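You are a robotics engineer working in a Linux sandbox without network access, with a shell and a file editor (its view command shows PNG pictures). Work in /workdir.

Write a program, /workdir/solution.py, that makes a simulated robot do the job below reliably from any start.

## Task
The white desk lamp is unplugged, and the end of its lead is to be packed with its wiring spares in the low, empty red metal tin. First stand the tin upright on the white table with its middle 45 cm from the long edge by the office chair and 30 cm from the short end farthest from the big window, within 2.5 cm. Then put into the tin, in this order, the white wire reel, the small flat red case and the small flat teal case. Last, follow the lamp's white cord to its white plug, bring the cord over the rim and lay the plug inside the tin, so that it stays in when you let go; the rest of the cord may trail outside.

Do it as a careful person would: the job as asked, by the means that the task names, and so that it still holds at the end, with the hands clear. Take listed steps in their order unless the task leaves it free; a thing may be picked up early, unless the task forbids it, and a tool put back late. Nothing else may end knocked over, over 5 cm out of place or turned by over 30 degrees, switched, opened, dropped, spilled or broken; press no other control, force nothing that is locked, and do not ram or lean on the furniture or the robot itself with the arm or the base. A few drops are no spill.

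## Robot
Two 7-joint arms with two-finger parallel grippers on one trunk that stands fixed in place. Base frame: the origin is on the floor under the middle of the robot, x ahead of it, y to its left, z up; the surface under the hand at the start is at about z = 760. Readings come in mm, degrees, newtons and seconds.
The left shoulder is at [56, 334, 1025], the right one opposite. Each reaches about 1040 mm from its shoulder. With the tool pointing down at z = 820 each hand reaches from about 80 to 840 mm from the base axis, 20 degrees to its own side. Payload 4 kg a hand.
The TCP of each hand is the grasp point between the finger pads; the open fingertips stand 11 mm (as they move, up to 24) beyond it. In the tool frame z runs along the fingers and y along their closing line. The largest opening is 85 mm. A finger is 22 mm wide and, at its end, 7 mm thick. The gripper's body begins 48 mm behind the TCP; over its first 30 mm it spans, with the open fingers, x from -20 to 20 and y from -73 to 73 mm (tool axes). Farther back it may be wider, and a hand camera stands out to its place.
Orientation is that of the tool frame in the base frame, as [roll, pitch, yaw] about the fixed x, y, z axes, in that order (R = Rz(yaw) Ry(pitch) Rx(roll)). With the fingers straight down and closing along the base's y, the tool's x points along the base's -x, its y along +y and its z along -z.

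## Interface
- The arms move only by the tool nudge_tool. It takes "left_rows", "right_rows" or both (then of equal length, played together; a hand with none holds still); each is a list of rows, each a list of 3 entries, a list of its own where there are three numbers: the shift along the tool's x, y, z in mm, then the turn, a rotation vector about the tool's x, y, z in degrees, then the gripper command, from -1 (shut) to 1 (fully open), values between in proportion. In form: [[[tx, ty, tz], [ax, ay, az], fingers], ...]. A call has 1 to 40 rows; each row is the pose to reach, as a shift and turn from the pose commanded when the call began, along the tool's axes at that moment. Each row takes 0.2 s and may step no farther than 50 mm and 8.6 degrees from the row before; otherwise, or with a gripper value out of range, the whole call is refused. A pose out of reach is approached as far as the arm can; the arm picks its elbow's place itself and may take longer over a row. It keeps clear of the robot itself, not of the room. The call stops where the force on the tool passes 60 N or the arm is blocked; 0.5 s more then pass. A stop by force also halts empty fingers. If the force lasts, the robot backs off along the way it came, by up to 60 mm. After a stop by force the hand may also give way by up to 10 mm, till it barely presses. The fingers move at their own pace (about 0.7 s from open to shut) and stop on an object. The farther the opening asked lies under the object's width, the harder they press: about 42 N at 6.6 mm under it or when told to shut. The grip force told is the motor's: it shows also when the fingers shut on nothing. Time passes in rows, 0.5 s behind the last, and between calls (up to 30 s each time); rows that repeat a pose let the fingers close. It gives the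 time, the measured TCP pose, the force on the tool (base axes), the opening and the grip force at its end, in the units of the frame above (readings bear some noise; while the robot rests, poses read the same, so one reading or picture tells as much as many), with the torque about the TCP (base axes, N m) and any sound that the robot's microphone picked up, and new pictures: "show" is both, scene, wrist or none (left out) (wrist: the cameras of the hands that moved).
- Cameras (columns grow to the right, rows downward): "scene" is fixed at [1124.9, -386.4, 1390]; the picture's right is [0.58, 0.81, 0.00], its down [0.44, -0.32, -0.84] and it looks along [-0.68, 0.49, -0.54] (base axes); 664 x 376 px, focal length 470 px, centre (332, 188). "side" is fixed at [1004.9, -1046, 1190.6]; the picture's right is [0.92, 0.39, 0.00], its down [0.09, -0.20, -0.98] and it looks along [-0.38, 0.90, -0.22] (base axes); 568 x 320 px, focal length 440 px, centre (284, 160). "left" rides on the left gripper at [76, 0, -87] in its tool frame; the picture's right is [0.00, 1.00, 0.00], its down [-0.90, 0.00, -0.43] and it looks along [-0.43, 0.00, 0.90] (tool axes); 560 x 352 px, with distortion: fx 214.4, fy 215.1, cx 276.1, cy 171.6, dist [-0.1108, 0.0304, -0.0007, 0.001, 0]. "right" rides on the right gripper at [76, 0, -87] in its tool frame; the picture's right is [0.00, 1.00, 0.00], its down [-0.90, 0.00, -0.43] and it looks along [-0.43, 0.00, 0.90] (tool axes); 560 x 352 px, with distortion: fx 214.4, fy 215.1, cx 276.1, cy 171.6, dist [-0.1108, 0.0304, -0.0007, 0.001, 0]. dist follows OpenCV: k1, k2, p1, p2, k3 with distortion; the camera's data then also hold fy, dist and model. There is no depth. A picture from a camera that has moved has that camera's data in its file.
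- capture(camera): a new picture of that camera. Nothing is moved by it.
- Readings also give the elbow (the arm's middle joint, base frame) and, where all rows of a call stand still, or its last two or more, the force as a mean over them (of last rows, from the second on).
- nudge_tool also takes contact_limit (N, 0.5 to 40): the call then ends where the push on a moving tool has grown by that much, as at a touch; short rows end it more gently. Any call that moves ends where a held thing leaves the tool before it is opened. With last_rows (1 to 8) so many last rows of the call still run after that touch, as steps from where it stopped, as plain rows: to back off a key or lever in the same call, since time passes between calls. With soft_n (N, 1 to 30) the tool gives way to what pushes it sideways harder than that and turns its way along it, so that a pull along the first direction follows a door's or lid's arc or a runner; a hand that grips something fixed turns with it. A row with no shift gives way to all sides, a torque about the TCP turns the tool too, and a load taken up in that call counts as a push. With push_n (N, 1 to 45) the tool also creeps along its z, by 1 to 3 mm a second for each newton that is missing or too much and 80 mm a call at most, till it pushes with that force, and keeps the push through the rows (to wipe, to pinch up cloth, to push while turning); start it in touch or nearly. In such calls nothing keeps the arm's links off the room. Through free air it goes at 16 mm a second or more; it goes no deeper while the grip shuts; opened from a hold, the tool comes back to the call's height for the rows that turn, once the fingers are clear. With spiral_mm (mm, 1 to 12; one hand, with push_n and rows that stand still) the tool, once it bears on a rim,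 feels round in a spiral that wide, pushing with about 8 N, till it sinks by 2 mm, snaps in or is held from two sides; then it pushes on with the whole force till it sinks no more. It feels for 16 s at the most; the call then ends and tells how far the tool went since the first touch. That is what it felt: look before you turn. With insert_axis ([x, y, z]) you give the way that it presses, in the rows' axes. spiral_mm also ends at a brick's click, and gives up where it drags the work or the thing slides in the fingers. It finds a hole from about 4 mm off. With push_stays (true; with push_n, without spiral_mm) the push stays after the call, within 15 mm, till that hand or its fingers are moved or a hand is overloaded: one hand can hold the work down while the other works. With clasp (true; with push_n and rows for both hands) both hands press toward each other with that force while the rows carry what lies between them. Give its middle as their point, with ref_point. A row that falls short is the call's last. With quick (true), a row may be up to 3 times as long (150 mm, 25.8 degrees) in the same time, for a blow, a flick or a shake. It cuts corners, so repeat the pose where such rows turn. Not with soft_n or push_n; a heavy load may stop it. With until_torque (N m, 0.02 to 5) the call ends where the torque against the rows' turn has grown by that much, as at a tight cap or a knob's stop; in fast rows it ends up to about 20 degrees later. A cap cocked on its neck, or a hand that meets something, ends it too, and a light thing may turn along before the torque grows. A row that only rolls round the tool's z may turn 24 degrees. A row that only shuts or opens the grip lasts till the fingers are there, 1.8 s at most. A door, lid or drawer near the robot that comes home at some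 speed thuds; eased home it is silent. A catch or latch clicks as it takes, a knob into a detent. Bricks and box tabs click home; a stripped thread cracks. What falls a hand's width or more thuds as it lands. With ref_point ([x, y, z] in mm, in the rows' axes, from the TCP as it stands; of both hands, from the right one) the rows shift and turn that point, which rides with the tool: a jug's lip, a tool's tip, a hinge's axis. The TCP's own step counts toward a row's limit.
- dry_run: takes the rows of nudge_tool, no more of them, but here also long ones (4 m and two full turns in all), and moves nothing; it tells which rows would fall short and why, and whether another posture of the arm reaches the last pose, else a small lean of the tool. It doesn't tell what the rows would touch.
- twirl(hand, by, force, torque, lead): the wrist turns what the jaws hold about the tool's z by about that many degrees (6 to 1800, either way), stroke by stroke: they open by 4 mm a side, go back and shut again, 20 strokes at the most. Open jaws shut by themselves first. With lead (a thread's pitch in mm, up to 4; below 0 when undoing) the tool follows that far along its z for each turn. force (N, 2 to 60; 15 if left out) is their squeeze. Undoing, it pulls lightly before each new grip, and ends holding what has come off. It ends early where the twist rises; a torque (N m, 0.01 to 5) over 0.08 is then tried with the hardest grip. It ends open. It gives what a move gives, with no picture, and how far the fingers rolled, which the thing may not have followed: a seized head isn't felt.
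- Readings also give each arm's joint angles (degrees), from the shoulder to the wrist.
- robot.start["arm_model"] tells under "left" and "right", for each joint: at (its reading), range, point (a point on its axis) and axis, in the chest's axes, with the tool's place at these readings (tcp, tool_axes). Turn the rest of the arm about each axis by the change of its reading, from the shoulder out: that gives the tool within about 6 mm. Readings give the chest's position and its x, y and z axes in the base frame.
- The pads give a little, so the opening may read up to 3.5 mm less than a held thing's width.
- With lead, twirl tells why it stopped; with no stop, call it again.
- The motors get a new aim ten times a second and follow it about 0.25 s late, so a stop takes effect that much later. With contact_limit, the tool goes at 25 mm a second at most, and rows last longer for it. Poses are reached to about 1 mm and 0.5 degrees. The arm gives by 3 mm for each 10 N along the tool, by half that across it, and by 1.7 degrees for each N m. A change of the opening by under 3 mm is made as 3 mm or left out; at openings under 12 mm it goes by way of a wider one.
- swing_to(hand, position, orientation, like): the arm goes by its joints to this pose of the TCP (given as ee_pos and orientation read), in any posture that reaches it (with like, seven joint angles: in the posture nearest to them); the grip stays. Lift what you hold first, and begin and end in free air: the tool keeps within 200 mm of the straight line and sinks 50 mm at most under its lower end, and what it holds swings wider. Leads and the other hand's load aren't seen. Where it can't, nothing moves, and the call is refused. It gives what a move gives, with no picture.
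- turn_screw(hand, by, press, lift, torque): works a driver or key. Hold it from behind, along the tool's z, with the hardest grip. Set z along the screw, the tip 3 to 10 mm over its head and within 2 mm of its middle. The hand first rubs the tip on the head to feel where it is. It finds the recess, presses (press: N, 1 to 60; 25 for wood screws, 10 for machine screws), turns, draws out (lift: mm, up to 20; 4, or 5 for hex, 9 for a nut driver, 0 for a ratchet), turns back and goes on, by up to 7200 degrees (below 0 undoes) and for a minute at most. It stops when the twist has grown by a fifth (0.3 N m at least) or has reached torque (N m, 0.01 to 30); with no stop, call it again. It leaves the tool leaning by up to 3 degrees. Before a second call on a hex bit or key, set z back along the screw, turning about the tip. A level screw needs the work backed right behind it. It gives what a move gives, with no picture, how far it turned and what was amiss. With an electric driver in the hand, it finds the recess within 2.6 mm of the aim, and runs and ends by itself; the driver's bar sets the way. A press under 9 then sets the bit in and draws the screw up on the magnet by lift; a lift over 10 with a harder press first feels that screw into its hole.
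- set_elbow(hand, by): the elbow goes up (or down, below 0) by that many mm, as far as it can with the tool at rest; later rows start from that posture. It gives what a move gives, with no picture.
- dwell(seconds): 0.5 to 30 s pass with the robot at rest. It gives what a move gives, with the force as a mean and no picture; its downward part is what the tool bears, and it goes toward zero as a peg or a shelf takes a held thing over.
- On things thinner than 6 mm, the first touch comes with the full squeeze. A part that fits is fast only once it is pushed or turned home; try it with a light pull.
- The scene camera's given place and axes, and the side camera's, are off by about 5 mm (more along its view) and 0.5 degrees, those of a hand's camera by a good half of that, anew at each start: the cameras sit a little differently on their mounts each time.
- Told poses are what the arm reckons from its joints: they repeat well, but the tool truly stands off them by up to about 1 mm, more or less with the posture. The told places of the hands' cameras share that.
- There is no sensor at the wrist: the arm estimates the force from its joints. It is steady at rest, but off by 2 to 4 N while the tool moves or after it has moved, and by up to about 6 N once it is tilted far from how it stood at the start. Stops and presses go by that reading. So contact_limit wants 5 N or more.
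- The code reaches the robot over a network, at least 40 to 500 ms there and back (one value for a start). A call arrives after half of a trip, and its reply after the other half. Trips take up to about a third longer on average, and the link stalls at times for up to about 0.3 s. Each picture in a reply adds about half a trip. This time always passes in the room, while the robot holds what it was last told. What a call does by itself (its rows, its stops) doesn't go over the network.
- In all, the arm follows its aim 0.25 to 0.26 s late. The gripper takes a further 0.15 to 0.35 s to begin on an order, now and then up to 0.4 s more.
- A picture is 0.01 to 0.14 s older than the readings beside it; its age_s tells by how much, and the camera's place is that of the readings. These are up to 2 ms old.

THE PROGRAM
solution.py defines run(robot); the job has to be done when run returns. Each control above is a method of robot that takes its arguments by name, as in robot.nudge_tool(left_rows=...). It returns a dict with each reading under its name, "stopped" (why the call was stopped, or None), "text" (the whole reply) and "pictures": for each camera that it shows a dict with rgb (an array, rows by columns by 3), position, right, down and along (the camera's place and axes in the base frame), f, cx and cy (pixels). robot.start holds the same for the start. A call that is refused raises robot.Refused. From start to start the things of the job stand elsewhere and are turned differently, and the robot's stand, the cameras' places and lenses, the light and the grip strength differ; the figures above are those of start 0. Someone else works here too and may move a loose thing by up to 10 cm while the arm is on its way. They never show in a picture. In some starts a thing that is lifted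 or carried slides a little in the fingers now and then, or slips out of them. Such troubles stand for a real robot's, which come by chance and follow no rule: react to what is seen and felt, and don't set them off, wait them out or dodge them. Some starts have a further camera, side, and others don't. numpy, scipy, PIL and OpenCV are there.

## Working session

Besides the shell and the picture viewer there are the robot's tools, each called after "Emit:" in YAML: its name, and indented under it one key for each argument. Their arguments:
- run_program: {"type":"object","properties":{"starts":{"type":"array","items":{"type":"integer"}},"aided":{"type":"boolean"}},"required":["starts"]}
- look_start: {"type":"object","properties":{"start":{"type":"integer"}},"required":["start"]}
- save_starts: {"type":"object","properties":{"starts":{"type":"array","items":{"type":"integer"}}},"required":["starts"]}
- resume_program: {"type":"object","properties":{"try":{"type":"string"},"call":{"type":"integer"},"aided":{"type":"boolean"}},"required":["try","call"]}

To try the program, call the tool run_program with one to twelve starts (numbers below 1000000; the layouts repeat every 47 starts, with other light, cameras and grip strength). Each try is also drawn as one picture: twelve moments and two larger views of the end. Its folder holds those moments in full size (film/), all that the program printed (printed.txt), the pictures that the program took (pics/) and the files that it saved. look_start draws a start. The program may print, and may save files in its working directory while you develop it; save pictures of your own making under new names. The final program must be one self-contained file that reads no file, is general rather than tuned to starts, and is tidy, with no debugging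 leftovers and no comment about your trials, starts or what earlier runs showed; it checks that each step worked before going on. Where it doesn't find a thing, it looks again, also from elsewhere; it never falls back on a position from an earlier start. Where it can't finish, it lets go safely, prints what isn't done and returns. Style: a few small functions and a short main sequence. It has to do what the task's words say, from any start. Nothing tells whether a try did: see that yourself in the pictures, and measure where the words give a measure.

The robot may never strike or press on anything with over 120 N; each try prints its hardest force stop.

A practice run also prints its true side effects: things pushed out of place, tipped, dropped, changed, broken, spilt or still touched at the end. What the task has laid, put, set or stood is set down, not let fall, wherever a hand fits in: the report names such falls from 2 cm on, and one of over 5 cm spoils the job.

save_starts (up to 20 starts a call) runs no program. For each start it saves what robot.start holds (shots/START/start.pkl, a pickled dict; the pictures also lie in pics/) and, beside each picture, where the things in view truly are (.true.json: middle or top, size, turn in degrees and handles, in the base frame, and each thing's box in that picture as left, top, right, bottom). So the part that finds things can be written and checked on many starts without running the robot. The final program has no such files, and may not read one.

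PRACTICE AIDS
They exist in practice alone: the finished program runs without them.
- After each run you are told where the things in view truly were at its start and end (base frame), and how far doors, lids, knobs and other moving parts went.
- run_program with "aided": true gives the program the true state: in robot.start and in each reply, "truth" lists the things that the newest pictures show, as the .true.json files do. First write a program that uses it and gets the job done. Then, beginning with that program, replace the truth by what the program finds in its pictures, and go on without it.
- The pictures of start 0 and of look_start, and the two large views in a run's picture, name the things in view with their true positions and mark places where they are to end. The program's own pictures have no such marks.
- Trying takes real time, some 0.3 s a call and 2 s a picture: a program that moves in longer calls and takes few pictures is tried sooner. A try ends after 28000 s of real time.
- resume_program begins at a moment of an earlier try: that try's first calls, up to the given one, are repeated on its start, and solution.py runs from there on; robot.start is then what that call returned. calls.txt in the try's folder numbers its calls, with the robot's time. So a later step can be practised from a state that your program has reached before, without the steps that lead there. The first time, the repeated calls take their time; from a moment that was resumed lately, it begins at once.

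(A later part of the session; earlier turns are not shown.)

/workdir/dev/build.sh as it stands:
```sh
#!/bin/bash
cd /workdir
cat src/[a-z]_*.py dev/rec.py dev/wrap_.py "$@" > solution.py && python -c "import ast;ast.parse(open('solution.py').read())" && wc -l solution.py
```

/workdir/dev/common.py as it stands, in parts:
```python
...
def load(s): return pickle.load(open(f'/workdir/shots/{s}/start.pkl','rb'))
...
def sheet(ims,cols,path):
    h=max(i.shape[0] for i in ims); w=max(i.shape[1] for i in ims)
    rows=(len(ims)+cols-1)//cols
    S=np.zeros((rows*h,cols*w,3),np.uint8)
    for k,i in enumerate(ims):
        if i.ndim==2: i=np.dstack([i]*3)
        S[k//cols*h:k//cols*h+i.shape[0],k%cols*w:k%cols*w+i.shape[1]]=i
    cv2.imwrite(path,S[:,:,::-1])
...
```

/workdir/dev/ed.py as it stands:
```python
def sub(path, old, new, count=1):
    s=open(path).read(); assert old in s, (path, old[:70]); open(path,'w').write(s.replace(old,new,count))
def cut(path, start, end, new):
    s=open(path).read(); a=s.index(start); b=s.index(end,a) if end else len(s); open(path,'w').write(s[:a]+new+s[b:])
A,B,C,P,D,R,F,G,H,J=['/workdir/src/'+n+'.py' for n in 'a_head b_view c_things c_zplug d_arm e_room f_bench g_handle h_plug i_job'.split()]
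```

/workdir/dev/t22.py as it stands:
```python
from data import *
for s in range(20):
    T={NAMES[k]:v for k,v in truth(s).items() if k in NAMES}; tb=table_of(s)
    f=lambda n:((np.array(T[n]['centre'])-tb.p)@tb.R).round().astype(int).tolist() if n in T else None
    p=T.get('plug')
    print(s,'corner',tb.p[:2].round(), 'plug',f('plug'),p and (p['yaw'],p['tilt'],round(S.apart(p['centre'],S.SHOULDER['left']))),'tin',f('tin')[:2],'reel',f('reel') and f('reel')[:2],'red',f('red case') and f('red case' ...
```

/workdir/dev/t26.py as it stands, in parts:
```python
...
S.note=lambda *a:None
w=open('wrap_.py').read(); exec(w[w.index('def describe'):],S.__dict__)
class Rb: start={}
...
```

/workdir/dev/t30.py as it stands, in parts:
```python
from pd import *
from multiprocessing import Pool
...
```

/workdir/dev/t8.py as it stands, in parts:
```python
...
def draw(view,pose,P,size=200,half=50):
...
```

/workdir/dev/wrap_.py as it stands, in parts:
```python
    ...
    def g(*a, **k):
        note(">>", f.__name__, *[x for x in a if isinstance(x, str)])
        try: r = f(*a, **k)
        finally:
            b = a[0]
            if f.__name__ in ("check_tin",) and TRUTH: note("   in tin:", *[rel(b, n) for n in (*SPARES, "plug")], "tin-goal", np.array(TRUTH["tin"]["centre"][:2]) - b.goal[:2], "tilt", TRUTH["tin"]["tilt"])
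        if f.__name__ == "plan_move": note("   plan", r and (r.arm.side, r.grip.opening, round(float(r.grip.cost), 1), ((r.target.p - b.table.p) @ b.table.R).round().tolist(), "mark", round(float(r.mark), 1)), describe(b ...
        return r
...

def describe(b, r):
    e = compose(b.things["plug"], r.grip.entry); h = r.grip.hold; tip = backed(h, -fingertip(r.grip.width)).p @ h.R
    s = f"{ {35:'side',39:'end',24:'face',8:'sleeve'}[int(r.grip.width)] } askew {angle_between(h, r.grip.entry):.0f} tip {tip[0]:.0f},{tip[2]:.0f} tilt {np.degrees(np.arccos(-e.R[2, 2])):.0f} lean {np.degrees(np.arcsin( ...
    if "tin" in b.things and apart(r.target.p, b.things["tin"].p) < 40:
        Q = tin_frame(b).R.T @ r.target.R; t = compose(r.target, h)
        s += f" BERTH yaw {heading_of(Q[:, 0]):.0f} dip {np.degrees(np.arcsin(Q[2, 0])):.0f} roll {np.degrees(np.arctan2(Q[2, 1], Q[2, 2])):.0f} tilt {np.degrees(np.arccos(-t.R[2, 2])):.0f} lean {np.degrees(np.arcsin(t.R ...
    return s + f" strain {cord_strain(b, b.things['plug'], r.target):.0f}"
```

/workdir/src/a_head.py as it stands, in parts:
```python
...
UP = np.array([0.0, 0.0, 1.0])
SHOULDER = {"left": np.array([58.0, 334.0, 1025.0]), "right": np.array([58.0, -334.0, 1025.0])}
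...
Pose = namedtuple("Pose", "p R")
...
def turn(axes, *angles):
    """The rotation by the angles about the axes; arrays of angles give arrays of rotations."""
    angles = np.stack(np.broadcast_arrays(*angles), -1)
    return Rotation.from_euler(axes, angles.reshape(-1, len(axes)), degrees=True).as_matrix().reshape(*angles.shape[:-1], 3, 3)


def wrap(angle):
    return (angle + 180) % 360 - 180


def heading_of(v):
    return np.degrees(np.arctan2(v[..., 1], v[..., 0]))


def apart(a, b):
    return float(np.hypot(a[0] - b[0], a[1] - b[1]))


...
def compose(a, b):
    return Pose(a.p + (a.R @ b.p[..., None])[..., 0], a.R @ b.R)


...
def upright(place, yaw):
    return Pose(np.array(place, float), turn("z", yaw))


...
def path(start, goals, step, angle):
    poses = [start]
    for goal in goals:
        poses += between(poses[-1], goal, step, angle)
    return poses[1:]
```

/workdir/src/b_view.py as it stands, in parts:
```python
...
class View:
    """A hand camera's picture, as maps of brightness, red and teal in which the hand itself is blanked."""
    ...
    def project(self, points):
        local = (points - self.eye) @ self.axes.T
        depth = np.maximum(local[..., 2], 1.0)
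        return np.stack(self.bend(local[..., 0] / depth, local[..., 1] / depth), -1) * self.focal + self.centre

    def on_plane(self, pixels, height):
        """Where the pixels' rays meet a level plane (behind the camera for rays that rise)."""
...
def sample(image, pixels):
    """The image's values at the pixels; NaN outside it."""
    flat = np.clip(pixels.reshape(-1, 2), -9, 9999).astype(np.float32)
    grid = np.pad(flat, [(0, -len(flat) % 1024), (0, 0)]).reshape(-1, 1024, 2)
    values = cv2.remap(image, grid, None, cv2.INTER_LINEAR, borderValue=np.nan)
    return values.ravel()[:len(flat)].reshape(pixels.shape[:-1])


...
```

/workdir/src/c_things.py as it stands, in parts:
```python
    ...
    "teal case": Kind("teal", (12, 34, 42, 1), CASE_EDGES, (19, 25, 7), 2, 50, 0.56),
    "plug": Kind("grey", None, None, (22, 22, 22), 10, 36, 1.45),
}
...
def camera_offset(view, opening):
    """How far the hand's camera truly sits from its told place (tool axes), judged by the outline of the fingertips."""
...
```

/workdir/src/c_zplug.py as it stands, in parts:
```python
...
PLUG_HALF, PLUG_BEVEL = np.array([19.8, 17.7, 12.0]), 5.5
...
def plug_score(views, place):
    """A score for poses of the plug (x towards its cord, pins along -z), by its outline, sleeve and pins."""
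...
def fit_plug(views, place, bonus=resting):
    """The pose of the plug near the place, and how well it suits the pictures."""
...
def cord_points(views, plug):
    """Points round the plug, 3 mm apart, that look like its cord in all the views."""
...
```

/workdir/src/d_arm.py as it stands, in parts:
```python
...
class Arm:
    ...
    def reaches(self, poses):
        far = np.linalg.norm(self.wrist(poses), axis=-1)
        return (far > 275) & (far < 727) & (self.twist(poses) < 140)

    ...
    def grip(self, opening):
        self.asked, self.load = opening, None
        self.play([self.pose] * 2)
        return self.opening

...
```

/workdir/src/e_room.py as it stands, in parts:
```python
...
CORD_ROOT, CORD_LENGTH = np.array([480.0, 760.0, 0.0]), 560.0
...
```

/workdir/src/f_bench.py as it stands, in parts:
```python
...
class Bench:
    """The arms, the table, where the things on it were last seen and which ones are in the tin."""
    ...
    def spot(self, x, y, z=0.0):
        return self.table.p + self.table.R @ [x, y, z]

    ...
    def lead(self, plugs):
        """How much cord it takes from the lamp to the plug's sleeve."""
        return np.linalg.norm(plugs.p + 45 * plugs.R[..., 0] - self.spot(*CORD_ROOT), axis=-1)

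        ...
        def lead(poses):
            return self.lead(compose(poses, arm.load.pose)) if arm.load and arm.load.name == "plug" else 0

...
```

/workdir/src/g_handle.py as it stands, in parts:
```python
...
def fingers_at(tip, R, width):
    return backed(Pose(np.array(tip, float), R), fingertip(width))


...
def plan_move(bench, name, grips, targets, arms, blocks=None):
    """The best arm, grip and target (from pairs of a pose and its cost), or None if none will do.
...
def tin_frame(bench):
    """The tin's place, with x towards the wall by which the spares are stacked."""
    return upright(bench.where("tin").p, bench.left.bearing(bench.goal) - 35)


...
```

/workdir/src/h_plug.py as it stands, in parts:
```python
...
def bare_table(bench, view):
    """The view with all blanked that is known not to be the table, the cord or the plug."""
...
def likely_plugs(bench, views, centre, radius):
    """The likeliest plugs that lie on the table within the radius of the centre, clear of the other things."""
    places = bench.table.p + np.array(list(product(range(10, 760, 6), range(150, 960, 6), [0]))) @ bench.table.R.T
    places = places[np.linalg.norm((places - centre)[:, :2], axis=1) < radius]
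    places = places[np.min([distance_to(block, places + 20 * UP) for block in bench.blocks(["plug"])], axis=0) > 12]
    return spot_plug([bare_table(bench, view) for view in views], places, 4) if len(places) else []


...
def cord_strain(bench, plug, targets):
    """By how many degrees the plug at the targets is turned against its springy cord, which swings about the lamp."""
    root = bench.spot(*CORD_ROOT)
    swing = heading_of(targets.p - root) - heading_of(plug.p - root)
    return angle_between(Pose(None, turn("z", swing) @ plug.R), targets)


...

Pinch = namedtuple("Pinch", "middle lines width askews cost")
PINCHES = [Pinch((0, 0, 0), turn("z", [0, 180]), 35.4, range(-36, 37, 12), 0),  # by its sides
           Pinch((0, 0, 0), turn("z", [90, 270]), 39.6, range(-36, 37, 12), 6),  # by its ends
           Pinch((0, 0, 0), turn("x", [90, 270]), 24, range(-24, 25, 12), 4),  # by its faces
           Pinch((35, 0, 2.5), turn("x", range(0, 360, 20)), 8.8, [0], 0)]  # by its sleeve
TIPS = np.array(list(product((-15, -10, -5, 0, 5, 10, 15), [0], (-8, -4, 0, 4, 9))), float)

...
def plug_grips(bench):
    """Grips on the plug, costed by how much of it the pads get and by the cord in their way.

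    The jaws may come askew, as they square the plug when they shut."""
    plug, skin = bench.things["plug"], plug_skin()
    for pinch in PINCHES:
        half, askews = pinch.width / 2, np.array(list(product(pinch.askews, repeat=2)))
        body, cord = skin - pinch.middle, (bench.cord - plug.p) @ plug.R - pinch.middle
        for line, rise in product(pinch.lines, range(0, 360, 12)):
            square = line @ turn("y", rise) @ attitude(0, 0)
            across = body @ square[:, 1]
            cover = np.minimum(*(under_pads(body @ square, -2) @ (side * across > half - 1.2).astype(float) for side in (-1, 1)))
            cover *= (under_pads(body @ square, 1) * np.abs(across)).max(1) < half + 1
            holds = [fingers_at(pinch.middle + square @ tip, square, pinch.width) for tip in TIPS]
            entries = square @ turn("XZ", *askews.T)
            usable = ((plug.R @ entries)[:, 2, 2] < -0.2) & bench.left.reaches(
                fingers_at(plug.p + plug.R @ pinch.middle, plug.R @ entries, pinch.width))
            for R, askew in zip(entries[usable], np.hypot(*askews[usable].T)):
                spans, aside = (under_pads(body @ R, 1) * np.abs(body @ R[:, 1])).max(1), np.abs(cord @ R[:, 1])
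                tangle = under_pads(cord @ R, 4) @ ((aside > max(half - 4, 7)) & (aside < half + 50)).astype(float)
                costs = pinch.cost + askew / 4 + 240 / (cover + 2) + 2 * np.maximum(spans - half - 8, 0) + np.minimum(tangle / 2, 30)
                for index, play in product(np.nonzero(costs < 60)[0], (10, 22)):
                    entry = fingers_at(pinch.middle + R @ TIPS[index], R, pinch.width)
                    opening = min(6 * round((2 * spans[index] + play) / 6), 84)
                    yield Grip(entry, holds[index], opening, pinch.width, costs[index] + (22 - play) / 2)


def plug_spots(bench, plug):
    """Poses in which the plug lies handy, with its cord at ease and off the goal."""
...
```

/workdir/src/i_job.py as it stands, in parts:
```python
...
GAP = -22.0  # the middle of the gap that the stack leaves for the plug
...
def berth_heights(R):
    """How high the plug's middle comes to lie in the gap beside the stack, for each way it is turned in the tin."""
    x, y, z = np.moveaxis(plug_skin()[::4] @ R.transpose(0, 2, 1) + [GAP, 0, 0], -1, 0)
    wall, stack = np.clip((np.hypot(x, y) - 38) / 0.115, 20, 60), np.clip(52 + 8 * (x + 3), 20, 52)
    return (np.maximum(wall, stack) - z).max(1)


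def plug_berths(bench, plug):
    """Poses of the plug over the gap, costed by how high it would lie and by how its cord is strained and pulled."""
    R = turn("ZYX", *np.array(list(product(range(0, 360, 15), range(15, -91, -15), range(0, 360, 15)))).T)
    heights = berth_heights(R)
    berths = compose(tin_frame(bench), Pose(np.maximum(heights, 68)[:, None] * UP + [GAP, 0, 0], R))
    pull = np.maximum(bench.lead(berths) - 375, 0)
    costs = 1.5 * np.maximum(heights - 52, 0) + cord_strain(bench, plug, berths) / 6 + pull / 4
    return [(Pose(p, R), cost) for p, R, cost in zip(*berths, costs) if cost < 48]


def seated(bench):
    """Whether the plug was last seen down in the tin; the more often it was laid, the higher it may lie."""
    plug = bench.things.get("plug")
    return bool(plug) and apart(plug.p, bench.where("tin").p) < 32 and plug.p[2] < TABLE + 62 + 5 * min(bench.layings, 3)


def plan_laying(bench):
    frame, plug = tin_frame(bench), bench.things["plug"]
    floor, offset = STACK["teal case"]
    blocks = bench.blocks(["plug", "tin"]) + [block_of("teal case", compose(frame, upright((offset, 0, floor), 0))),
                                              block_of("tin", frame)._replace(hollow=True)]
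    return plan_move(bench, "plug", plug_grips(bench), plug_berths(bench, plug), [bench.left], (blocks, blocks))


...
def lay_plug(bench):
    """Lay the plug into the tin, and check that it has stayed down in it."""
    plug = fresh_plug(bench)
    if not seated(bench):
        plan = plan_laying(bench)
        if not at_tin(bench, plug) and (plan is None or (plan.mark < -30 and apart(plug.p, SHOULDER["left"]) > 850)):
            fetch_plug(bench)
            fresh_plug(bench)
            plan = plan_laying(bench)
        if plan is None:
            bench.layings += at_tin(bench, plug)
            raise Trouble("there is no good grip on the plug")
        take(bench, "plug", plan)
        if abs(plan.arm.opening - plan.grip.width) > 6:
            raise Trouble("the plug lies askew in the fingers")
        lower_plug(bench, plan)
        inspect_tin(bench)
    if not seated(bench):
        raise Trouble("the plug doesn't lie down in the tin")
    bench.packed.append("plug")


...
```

View /workdir/tmp/a.png

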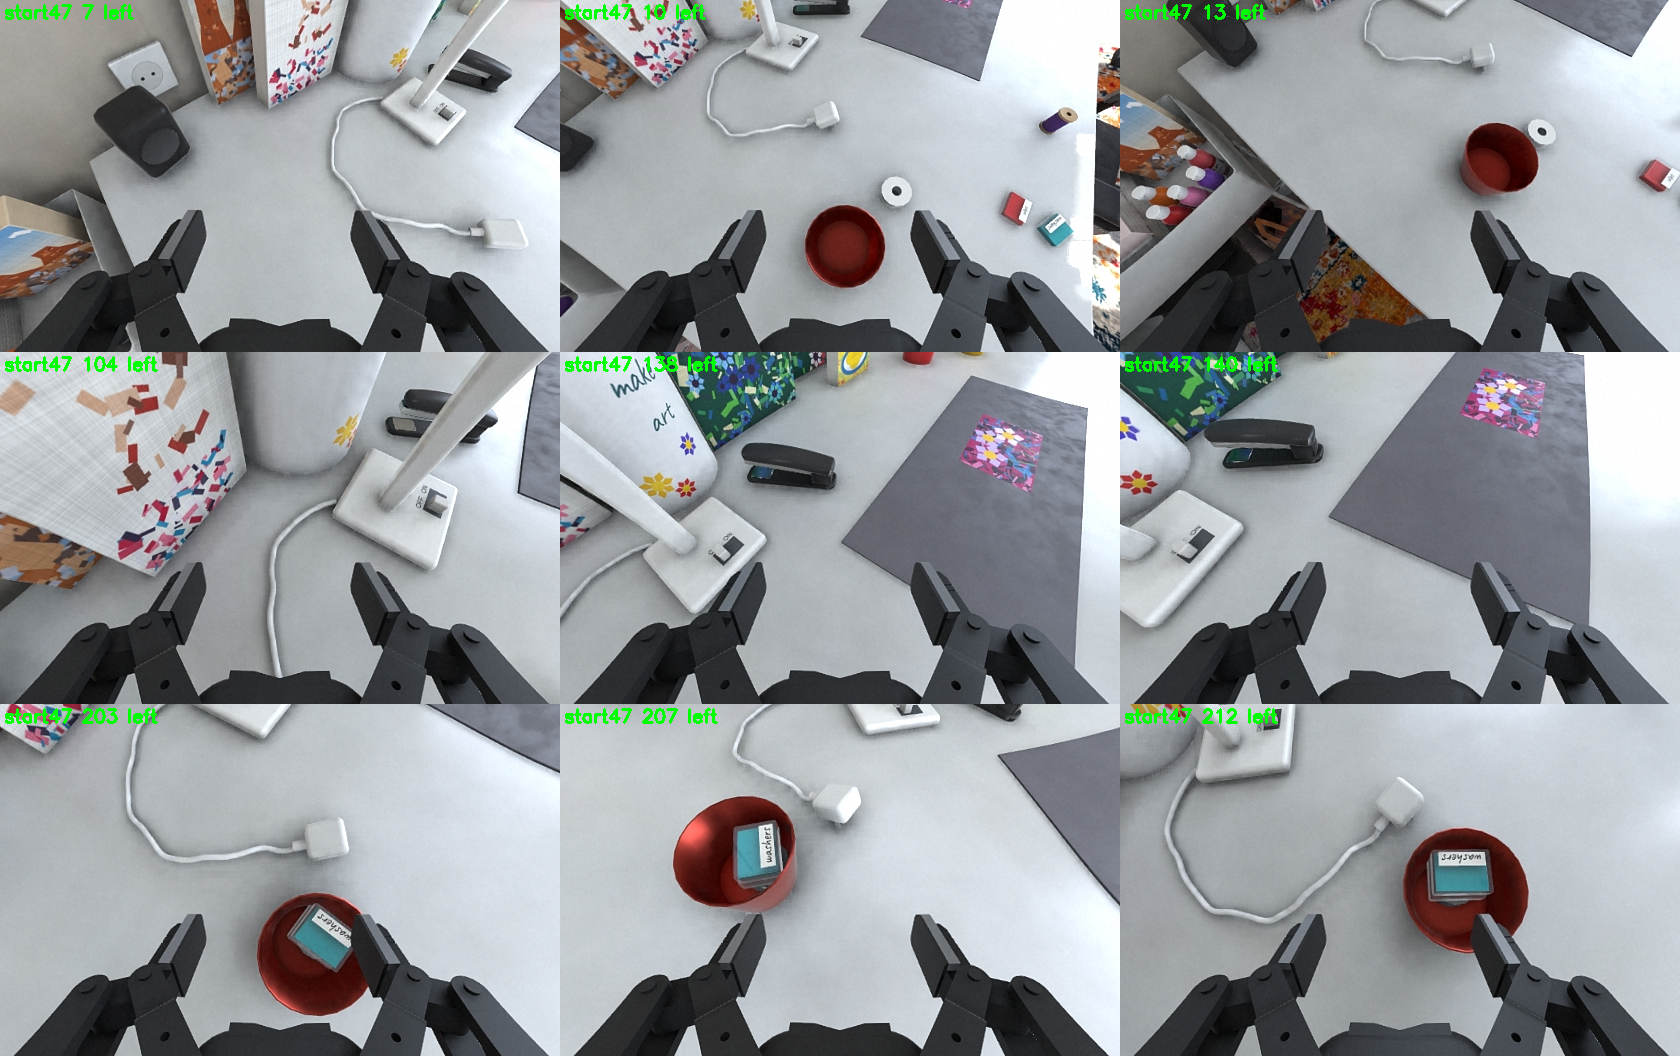

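```bash
cd /workdir/dev; cat > mk_far.py <<'E'
from pd import *
from multiprocessing import Pool
NM={"scrap tin":"tin","wire reel":"reel","clip case":"red case","washer case":"teal case","desk lamp plug":"plug"}
def tool(o): return S.Pose(np.array(o['left_ee_pos']),S.turn('xyz',*o['left_orientation']))
def mkview(p,off):
    A=np.array([p['right'],p['down'],p['along']]); B=np.array([[0,1,0],[-.9026,0,-.4305],[-.4305,0,.9026]]); R=A.T@B
    return S.View(p,S.Pose(np.array(p['position'])-R@S.CAMERA,R),85,off)
def one(d):
    L=pickle.load(open(d+'/log.pkl','rb')); s=int(d.split('start')[-1]); out=[]
    if not L or not L[0][2].get('truth'): return []
    best=(np.zeros(3),0)
    for n,w,o in L[:9]:
        if 'left' in o['pictures'] and ('cord_views' in w or 'search' in w or n==0):
            r=S.camera_offset(mkview(o['pictures']['left'],np.zeros(3)),85.1)
            if r[1]>best[1]: best=r
    T={}; run=[]; last=None
    for n,w,o in L:
        now={NM.get(t['name'],t['name']):t for t in o['truth']}; T={**T,**now}
        kind='far' if 'cord_views' in w else 'close' if 'inspect_plug' in w else None
        run=run+[(o['pictures']['left'],'plug' in now)] if kind==last and kind else [(o['pictures'].get('left'),'plug' in now)]; last=kind
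        if kind and len(run)==3:
            last=None
            if 'plug' in T and 'art table top' in T:
                packed=[k for k in S.SPARES if k in T and 'tin' in T and S.apart(T[k]['centre'],T['tin']['centre'])<40]
                out.append((kind,d.split('/')[-1],n,[p for p,_ in run],best[0],{k:v for k,v in T.items() if k not in packed}))
    return out
def bench2(T):
    b=S.Bench.__new__(S.Bench); R=S.turn('z',-45); goal=np.array(T['art table top']['top'])+[-333,544,0]
    b.table=S.Pose(goal-R@S.GOAL,R); b.things={n:S.upright([*T[n]['centre'][:2],760],T[n]['yaw']+90) for n in('tin',*S.SPARES) if n in T}; return b
if __name__=='__main__':
    ds=[d for d in sorted(glob.glob('/workdir/runs/0*_start*')) if int(d.split('/')[-1][:3])>=8 and os.path.exists(d+'/log.pkl')]
    with Pool(4) as P: D=sum(P.map(one,ds),[])
    seen=set(); U=[]
    for x in D:
        c=np.array(x[5]['plug']['centre']); k=(x[0],x[1].split('start')[-1],tuple(np.round(c/25)),tuple(np.round(np.array(x[5]['tin']['centre'])/60)),tuple(np.round(np.array(x[3][0]['position'])/40)))
        if k not in seen: seen.add(k); U.append(x)
    pickle.dump(U,open('far.pkl','wb')); print(len(D),Counter(x[0] for x in U))
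E
sed -i 's/^from pd import \*$/from pd import *\nfrom collections import Counter/' mk_far.py; python mk_far.py
cat > t32.py <<'E'
from mk_far import *
S.note=lambda *a:None
D=pickle.load(open('far.pkl','rb'))
def far(x):
    kind,run,n,pics,off,T=x; b=bench2(T); views=[mkview(p,off) for p in pics]; c=np.array(T['plug']['centre'])
    t0=time.process_time(); F=S.likely_plugs(b,views,b.spot(*S.CORD_ROOT),S.CORD_LENGTH)
    good=[s for p,s in F if S.apart(p.p,c)<25]; bad=[(s,p) for p,s in F if S.apart(p.p,c)>=40]
    return max(good,default=0),bad[0][0] if bad else 0,((bad[0][1].p-b.table.p)@b.table.R)[:2].round() if bad else None,((c-b.table.p)@b.table.R)[:2].round(),time.process_time()-t0
def close(x):
    kind,run,n,pics,off,T=x; b=bench2(T); views=[mkview(p,off) for p in pics]; c=np.array(T['plug']['centre'])
    ok=all(np.isfinite(S.sample(v.maps['grey'],v.project(c))) and np.linalg.norm(v.project(c)-[276,150])<130 for v in views[1:])
    place=c if ok else views[0].on_plane(np.array([276.,150]),785)
    F=S.likely_plugs(b,views[:1],place,130)
    if not F: return ok,0,0,0,0
    pose,s=S.fit_plug(views,F[0][0].p); e=pose.p-9.5*pose.R[:,2]-c
    return ok,s,np.linalg.norm(e),abs(S.wrap(S.heading_of(pose.R[:,1])-T['plug']['yaw'])),len(S.cord_points(views,pose))
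if __name__=='__main__':
  with Pool(4) as P:
    if 'f' in sys.argv[1]:
        X=[x for x in D if x[0]=='far']; Rr=P.map(far,X); m=np.array([r[0]-r[1] for r in Rr])
        print('far',len(X),'miss',(m<=0).sum(),'good pct',np.percentile([r[0] for r in Rr],[0,10,50]),'bad',np.percentile([r[1] for r in Rr],[50,90,100]),'t',np.mean([r[4] for r in Rr]))
        for i in np.argsort(m)[:7]: print('  ',i,X[i][1:3],'%.2f %.2f'%Rr[i][:2],Rr[i][2],Rr[i][3])
    if 'c' in sys.argv[1]:
        X=[x for x in D if x[0]=='close']; Rr=P.map(close,X)
        G=[(r[1],r[2],r[3],i) for i,r in enumerate(Rr) if r[0]]
        print('close',len(G),'score',np.percentile([g[0] for g in G],[0,10,50]),'err',np.percentile([g[1] for g in G],[50,90,100]))
        print('  low',[(X[g[3]][1][-4:],X[g[3]][2],round(float(g[0]),2),int(g[1])) for g in sorted(G)[:6]])
        print('  off',[(X[g[3]][1][-4:],X[g[3]][2],round(float(g[0]),2),int(g[1]),int(g[2])) for g in G if g[1]>6 or g[2]>20])
        print('  false',[(X[i][1][-4:],round(float(r[1]),2),int(r[2]),r[4]) for i,r in enumerate(Rr) if not r[0]])
E
time python t32.py fc 2>&1 | tail -20 | cut -c1-700
```

```text
140 Counter({'close': 83, 'far': 34})
far 34 miss 3 good pct [0.  1.5 2.3] bad [1.2 1.4 1.5] t 5.560729005500001
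   13 ('010_start14', 215) 0.00 1.09 [728. 596.] [284. 465.]
   26 ('014_start47', 118) 1.11 1.30 [426. 781.] [393. 492.]
   27 ('014_start47', 188) 1.12 1.27 [412. 778.] [393. 492.]
   25 ('014_start47', 13) 1.49 1.20 [419. 788.] [393. 492.]
   0 ('008_start0', 10) 1.46 1.13 [716. 601.] [393. 492.]
   1 ('008_start1', 10) 1.69 1.19 [697. 601.] [277. 866.]
   28 ('014_start48', 13) 1.71 1.04 [705. 601.] [277. 866.]
close 77 score [1.4 1.8 2.2] err [  2.4   3.5 109.8]
  low [('art7', 147, 1.38, 39), ('art1', 161, 1.51, 109), ('art7', 57, 1.52, 1), ('rt12', 147, 1.61, 3), ('rt47', 212, 1.66, 2), ('rt12', 127, 1.72, 3)]
  off [('art1', 140, 2.68, 1, 146), ('art1', 161, 1.51, 109, 132), ('art7', 147, 1.38, 39, 28), ('art7', 156, 2.32, 1, 71), ('art7', 210, 2.06, 10, 176)]
  false [('rt14', 1.25, 430, 387), ('rt47', 1.29, 296, 454), ('rt47', 1.15, 290, 536), ('rt47', 1.3, 333, 1532), ('rt47', 1.34, 331, 308), ('rt47', 1.31, 340, 518)]
real	2m56.518s
user	5m44.593s
sys	0m2.368s
```

```bash
cd /workdir/dev; cat > t33.py <<'E'
from t32 import *
X=[x for x in D if x[0]=='far']; ims=[]
for i in eval(sys.argv[1]):
    kind,run,n,pics,off,T=X[i]; b=bench2(T); views=[mkview(p,off) for p in pics]; c=np.array(T['plug']['centre'])
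    bare=[S.bare_table(b,v) for v in views]; sh=[v for v in bare if np.isfinite(S.sample(v.maps['grey'],v.project(c)))]
    pose,s=S.fit_plug(sh,c+[0,0,8]); print(i,len(sh),round(s,2),[round(float(S.plug_score([v],c)(pose.p[None],pose.R[None],.5)[0]),2) for v in sh])
    for v in views:
        ims+=[lab(draw(v,None,c,200,60),i),draw(v,pose,c,200,60)]
sheet(ims,6,'../tmp/a.png')
E
python t33.py '[25,26,0,1,28]'
```

```text
25 3 1.49 [1.11, 1.98, 1.15]
26 2 1.49 [1.53, 1.45]
0 3 1.46 [1.15, 1.71, 1.3]
1 2 1.79 [1.89, 1.52]
28 2 1.78 [1.75, 1.66]
```

View /workdir/tmp/a.png

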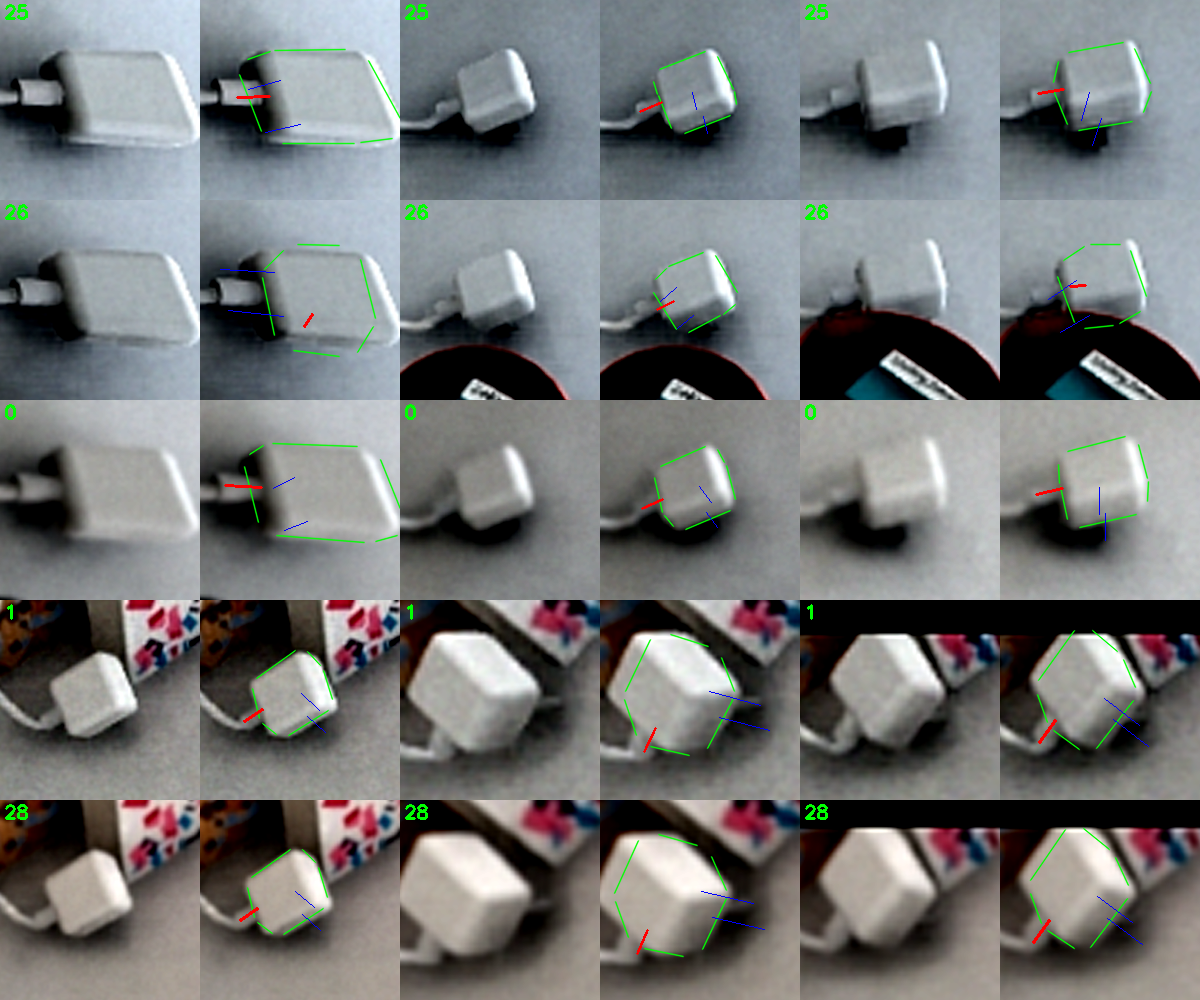

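```bash
cd /workdir/dev; python - <<'E'
from ed import *
sub(H,'''product(range(10, 760, 6), range(150, 960, 6), [0]))) @ bench.table.R.T
    places = places[np.linalg.norm((places - centre)[:, :2], axis=1) < radius]
''','''product(range(10, 620, 6), range(150, 960, 6), [0]))) @ bench.table.R.T
    places = places[np.linalg.norm((places - centre)[:, :2], axis=1) < radius]
    places = places[np.linalg.norm(places - bench.spot(*CORD_ROOT), axis=1) > 110]
''')
E
time python t32.py f 2>&1 | tail -20 | cut -c1-700; python t22.py 2>/dev/null | cut -c1-150 | head -24
```

```text
far 34 miss 2 good pct [0.  1.5 2.3] bad [0.9 1.1 1.3] t 4.542895525411765
   13 ('010_start14', 215) 0.00 0.99 [392. 693.] [284. 465.]
   27 ('014_start47', 188) 1.12 1.13 [363. 537.] [393. 492.]
   26 ('014_start47', 118) 1.10 1.05 [369. 534.] [393. 492.]
   25 ('014_start47', 13) 1.49 1.17 [366. 536.] [393. 492.]
   0 ('008_start0', 10) 1.45 1.05 [370. 535.] [393. 492.]
   28 ('014_start48', 13) 1.71 0.87 [235. 832.] [277. 866.]
   1 ('008_start1', 10) 1.69 0.84 [242. 822.] [277. 866.]
0 corner [220.  35.] plug [392, 491, 20] (176.0, 21, 820) tin [213, 368] reel [323, 333] red [394, 138] teal [390, 69] goal r 719
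1 corner [220. -36.] plug [276, 865, 20] (-155.0, 44, 970) tin [213, 429] reel [292, 282] red [82, 285] teal [461, 111] goal r 741
2 corner [220. -36.] plug [183, 878, 21] (50.0, 2, 920) tin [128, 385] reel [104, 248] red [120, 99] teal [456, 186] goal r 741
3 corner [255.  -0.] plug [186, 892, 18] (-80.0, 43, 974) tin [50, 211] reel [211, 54] red [97, 72] teal [249, 210] goal r 763
4 corner [220.  35.] plug [182, 878, 21] (53.0, 2, 932) tin [188, 199] reel [118, 37] red [63, 185] teal [518, 36] goal r 719
5 corner [291. -36.] plug [75, 578, 21] (106.0, 7, 694) tin [162, 395] reel [336, 81] red [338, 247] teal [481, 288] goal r 807
6 corner [255. -71.] plug [297, 569, 21] (124.0, 1, 838) tin [63, 251] reel [514, 128] red [288, 219] teal [571, 244] goal r 787
7 corner [220. -36.] plug [197, 800, 21] (-135.0, 10, 869) tin [99, 85] reel [410, 299] red [352, 203] teal [267, 271] goal r 741
8 corner [291. -36.] plug [181, 879, 21] (22.0, 7, 990) tin [268, 285] reel [454, 285] red [154, 141] teal [530, 211] goal r 807
9 corner [255.  -0.] plug [185, 881, 21] (102.0, 8, 964) tin [210, 185] reel [463, 36] red [274, 317] teal [429, 213] goal r 763
10 corner [255.  -0.] plug [403, 554, 19] (32.0, 30, 903) tin [381, 277] reel [429, 39] red [30, 309] teal [350, 135] goal r 763
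11 corner [220.  35.] plug [223, 559, 21] (72.0, 17, 718) tin [215, 209] reel [103, 49] red [333, 52] teal [556, 232] goal r 719
12 corner [255. -71.] plug [182, 877, 21] (-98.0, 1, 950) tin [334, 324] reel [276, 111] red [162, 195] teal [518, 292] goal r 787
13 corner [255.  -0.] plug [181, 878, 21] (-111.0, 1, 959) tin [320, 387] reel [360, 34] red [195, 193] teal [539, 238] goal r 763
14 corner [220. -36.] plug [188, 889, 16] (-67.0, 44, 933) tin [386, 388] reel [193, 288] red [317, 247] teal [502, 149] goal r 741
15 corner [255. -71.] plug [233, 558, 20] (-37.0, 22, 777) tin [254, 310] reel [152, 77] red [134, 158] teal [651, 183] goal r 787
16 corner [220.  35.] plug [136, 534, 21] (52.0, 8, 636) tin [181, 420] reel [308, 319] red [115, 255] teal [248, 33] goal r 719
17 corner [291.  35.] plug [135, 512, 20] (153.0, 26, 691) tin [290, 518] reel [208, 45] red [365, 41] teal [516, 201] goal r 787
18 corner [255.  -0.] plug [183, 878, 21] (65.0, 3, 961) tin [324, 340] reel [434, 68] red [238, 126] teal [474, 156] goal r 763
19 corner [291.  35.] plug [283, 348, 21] (123.0, 4, 725) tin [35, 322] reel [217, 74] red [335, 280] teal [587, 238] goal r 787
real	1m20.673s
user	2m37.373s
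sys	0m1.682s
```

```bash
cd /workdir/dev; python - <<'E'
from ed import *
sub(C,'10, 36, 1.45)','10, 36, 1.35)')
cut(H,'Pinch = namedtuple','TIPS =','''Pinch = namedtuple("Pinch", "middle lines width askews cost")
PINCHES = [Pinch((0, 0, 0), turn("z", [0, 180]), 35.4, range(-32, 33, 8), 0),  # by its sides
           Pinch((0, 0, 0), turn("z", [90, 270]), 39.6, range(-24, 25, 8), 6),  # by its ends
           Pinch((0, 0, 0), turn("x", [90, 270]), 24, range(-24, 25, 12), 4),  # by its faces
           Pinch((35, 0, 2.5), turn("x", range(0, 360, 20)), 8.8, [0], 0)]  # by its sleeve
''')
sub(H,'''    The jaws may come askew, as they square the plug when they shut."""''','''    The jaws may come askew, as they square the plug when they shut, unless they shut nearly along a diagonal."""''')
sub(H,'''            usable = ((plug.R @ entries)[:, 2, 2] < -0.2) & bench.left.reaches(
                fingers_at(plug.p + plug.R @ pinch.middle, plug.R @ entries, pinch.width))
            for R, askew in zip(entries[usable], np.hypot(*askews[usable].T)):
''','''            shares = np.sort(np.abs(entries[:, :, 1]) / (PLUG_HALF - PLUG_BEVEL))
            awry = shares[:, 1] / shares[:, 2] * askews.any(1)
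            usable = (awry < 0.6) & ((plug.R @ entries)[:, 2, 2] < -0.2) & bench.left.reaches(
                fingers_at(plug.p + plug.R @ pinch.middle, plug.R @ entries, pinch.width))
            for R, askew in zip(entries[usable], (np.hypot(*askews.T) / 6 + 25 * awry ** 2)[usable]):
''')
sub(H,'pinch.cost + askew / 4 +','pinch.cost + askew +')
cut(J,'def plug_berths','def seated','''def plug_berths(bench, plug):
    """Poses in which to let the plug go in the gap, costed by how high it is and by how its cord is strained and pulled."""
    R = turn("ZYX", *np.array(list(product(range(0, 360, 15), range(15, -91, -15), range(0, 360, 15)))).T)
    heights, targets = berth_heights(R), []
    for least, extra in [(60, 0), (68, 6)]:
        berths = compose(tin_frame(bench), Pose(np.maximum(heights, least)[:, None] * UP + [GAP, 0, 0], R))
        pull = np.maximum(bench.lead(berths) - 375, 0)
        costs = extra + 1.5 * np.maximum(heights - 52, 0) + cord_strain(bench, plug, berths) / 6 + pull / 4
        targets += [(Pose(p, R), cost) for p, R, cost in zip(*berths, costs) if cost < 45]
    return targets


''')
sub(J,'plan.mark < -30','plan.mark < -32')
E
cat > t34.py <<'E'
from t32 import *
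w=open('wrap_.py').read(); exec(w[w.index('def describe'):],S.__dict__)
class Rb: start={}
X=[x for x in D if x[0]=='close']
def fitall(x):
    kind,run,n,pics,off,T=x; b=bench2(T); views=[mkview(p,off) for p in pics]; c=np.array(T['plug']['centre'])
    if not all(np.isfinite(S.sample(v.maps['grey'],v.project(c))) and np.linalg.norm(v.project(c)-[276,150])<130 for v in views[1:]): return None
    pose,s=S.fit_plug(views,c+[0,0,8])
    return (run,n,T,pose,S.cord_points(views,pose)) if np.linalg.norm(pose.p-9.5*pose.R[:,2]-c)<6 else None
def plan(f):
    run,n,T,pose,cord=f; b=bench2(T); b.left=S.Arm(Rb,'left'); b.right=S.Arm(Rb,'right'); b.things={'tin':S.upright(b.goal,0),'plug':pose}; b.cord=cord; b.packed=list(S.SPARES)
    at=((pose.p-b.table.p)@b.table.R)[:2].round().astype(int).tolist(); t0=time.process_time()
    if S.apart(pose.p,b.goal)<75: return f"{run[-4:]} {at} on goal"
    p=S.plan_laying(b); t1=time.process_time(); out=f"{run[-4:]} {at} {t1-t0:.0f}s "+(f"{p.mark:.0f} z{p.target.p[2]-760:.0f} "+S.describe(b,p) if p else 'None')
    if p is None or (p.mark<-32 and S.apart(pose.p,S.SHOULDER['left'])>850):
        p=S.plan_move(b,'plug',[g._replace(hold=g.entry) for g in S.plug_grips(b)],S.plug_spots(b,pose),[b.left])
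        out=out[:24]+' FETCH '+(f"{p.mark:.0f} c{p.grip.cost:.0f} "+S.describe(b,p) if p else 'None')
    return out.replace('askew ','a').replace('tilt ','t').replace('lean ','l').replace('twist ','w').replace('BERTH yaw','|').replace('strain ','s')
if __name__=='__main__':
  with Pool(4) as P:
    if not os.path.exists('fits.pkl'): pickle.dump([f for f in P.map(fitall,X) if f],open('fits.pkl','wb'))
    F=pickle.load(open('fits.pkl','rb')); seen=set(); U=[]
    for f in F:
        k=(int(f[0].split('start')[-1])%47,tuple(np.round(f[3].p/60)),tuple(np.round(f[3].R[2]*1.5)))
        if k not in seen: seen.add(k); U.append(f)
    U=[f for f in U if eval(sys.argv[1],{'y':((f[3].p-bench2(f[2]).table.p)@bench2(f[2]).table.R)[1]})]
    print('\n'.join(P.map(plan,U)))
E
time python t34.py 'y>760' 2>&1 | tail -40 | cut -c1-150
```

```text
<string>:6: RuntimeWarning: invalid value encountered in arcsin
art1 [273, 864] 1s -49 z FETCH -66 c21 end a0 tip -15,4 t49 l14 w43 gap 15 s4
art1 [271, 888] 1s -92 z FETCH -112 c45 sleeve a0 tip -35,9 t55 l-54 w82 gap 14 s4
art1 [287, 906] 1s -93 z FETCH -120 c51 end a0 tip 0,-8 t60 l-5 w17 gap -1 s14
art1 [311, 892] 1s -112  FETCH -147 c57 end a0 tip 15,-0 t68 l-31 w70 gap -1 s5
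art2 [185, 881] 2s -47 z FETCH -66 c17 end a0 tip -15,-0 t49 l3 w37 gap 3 s3
art4 [184, 881] 2s -46 z FETCH -65 c17 end a0 tip -15,-0 t49 l3 w36 gap 5 s3
art7 [198, 799] 2s -32 z68 side a11 tip -5,-4 t45 l-1 w39 gap 19 | -90 dip 30 roll 0 t6 l0 w55 s41
art8 [182, 880] 1s -62 z FETCH -97 c20 end a0 tip -15,9 t61 l8 w23 gap -2 s7
rt12 [185, 877] 1s -60 z FETCH -84 c32 sleeve a0 tip -31,-12 t37 l-20 w25 gap 4 s7
rt13 [183, 877] 1s -75 z FETCH -108 c42 side a0 tip 15,9 t52 l-43 w59 gap 5 s5
rt13 [207, 914] 1s -94 z FETCH -133 c36 side a0 tip 15,9 t68 l-42 w60 gap -2 s14
rt14 [194, 898] 1s -21 z60 sleeve a0 tip -6,-26 t42 l13 w40 gap 11 | 68 dip nan roll -112 t6 l-0 w134 s48
rt18 [186, 879] 2s -50 z FETCH -83 c27 end a0 tip -15,0 t48 l22 w53 gap 7 s7
art3 [193, 901] 1s -42 z FETCH -92 c19 side a0 tip -5,-8 t63 l1 w19 gap -0 s3
art9 [188, 883] 2s -49 z FETCH -63 c7 side a0 tip -15,9 t48 l4 w19 gap -2 s4
rt49 [189, 911] 1s -55 z FETCH -101 c34 end a0 tip -15,-4 t60 l-2 w26 gap -1 s20
real	0m57.068s
user	1m50.230s
sys	0m1.542s
```

```bash
cd /workdir/dev; sed -i 's/np.arcsin(Q\[2, 0\])/np.arcsin(.9999*Q[2, 0])/' wrap_.py; python t34.py 'y<=760' 2>&1 | tail -40 | cut -c1-130 | awk 'NR%2==0 || /None|FETCH/'; ./build.sh
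```

```text
art0 [170, 636] 11s -28 z68 side a11 tip 10,0 t42 l39 w37 gap 17 | 90 dip 15 roll 0 t27 l0 w54 s62
art4 [191, 657] 4s 3 z68 side a0 tip 0,0 t8 l-0 w3 gap 30 | 90 dip 15 roll 0 t15 l0 w54 s8
art6 [299, 571] 4s -8 z68 side a0 tip 15,9 t40 l-0 w49 gap 28 | 90 dip 15 roll 0 t51 l0 w54 s16
art7 [220, 659] 3s -5 z68 side a0 tip -5,-8 t31 l-1 w16 gap 30 | -75 dip 60 roll -0 t12 l0 w70 s19
art8 [233, 654] 2s -18 z68 side a8 tip 5,-4 t47 l31 w17 gap 30 | 45 dip 75 roll 30 t30 l-7 w35 s46
rt12 [186, 660] 4s -3 z60 side a0 tip 15,4 t14 l-11 w123 gap 30 | -145 dip 89 roll 145 t30 l-0 w36 s51
art7 [234, 690] 2s -34 z62 face a17 tip -10,-8 t23 l-4 w13 gap 30 | -15 dip 30 roll 90 t6 l-0 w129 s76
rt10 [410, 554] 3s -36 z FETCH -51 c11 side a0 tip -5,-4 t43 l-1 w26 gap 16 s22
rt14 [190, 634] 3s -8 z60 side a0 tip -10,-4 t41 l0 w65 gap 29 | -108 dip 89 roll 90 t6 l0 w129 s50
art3 [188, 649] 5s -8 z60 side a8 tip 15,4 t16 l-9 w135 gap 30 | 19 dip 89 roll -19 t30 l0 w36 s63
rt50 [183, 655] 4s -10 z68 side a0 tip -10,-4 t26 l-0 w35 gap 30 | 124 dip 89 roll -153 t18 l0 w114 s51
rt58 [228, 560] 6s -7 z68 side a0 tip 10,4 t16 l-0 w14 gap 29 | 90 dip 15 roll 0 t39 l0 w54 s46
rt62 [236, 558] 5s -17 z60 side a8 tip 10,4 t17 l-7 w114 gap 30 | 0 dip 15 roll 0 t15 l0 w36 s61
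rt63 [140, 535] 8s -5 z60 side a0 tip 10,9 t5 l-3 w36 gap 30 | 0 dip 15 roll 0 t27 l0 w36 s43
rt47 [401, 486] 6s -33 z68 side a23 tip 0,0 t29 l28 w131 gap 15 | 90 dip 15 roll 0 t51 l0 w55 s61
rt48 [153, 587] 3s -33 z64 face a17 tip 15,-4 t27 l-19 w14 gap 30 | 180 dip 0 roll 75 t15 l-15 w35 s60
rt49 [186, 670] 4s 0 z68 side a8 tip 10,0 t16 l1 w11 gap 30 | 90 dip 15 roll 0 t27 l0 w54 s13
rt66 [113, 523] 5s -4 z60 side a0 tip 10,4 t4 l0 w29 gap 30 | 0 dip 15 roll 0 t15 l0 w36 s46
1447 solution.py
```

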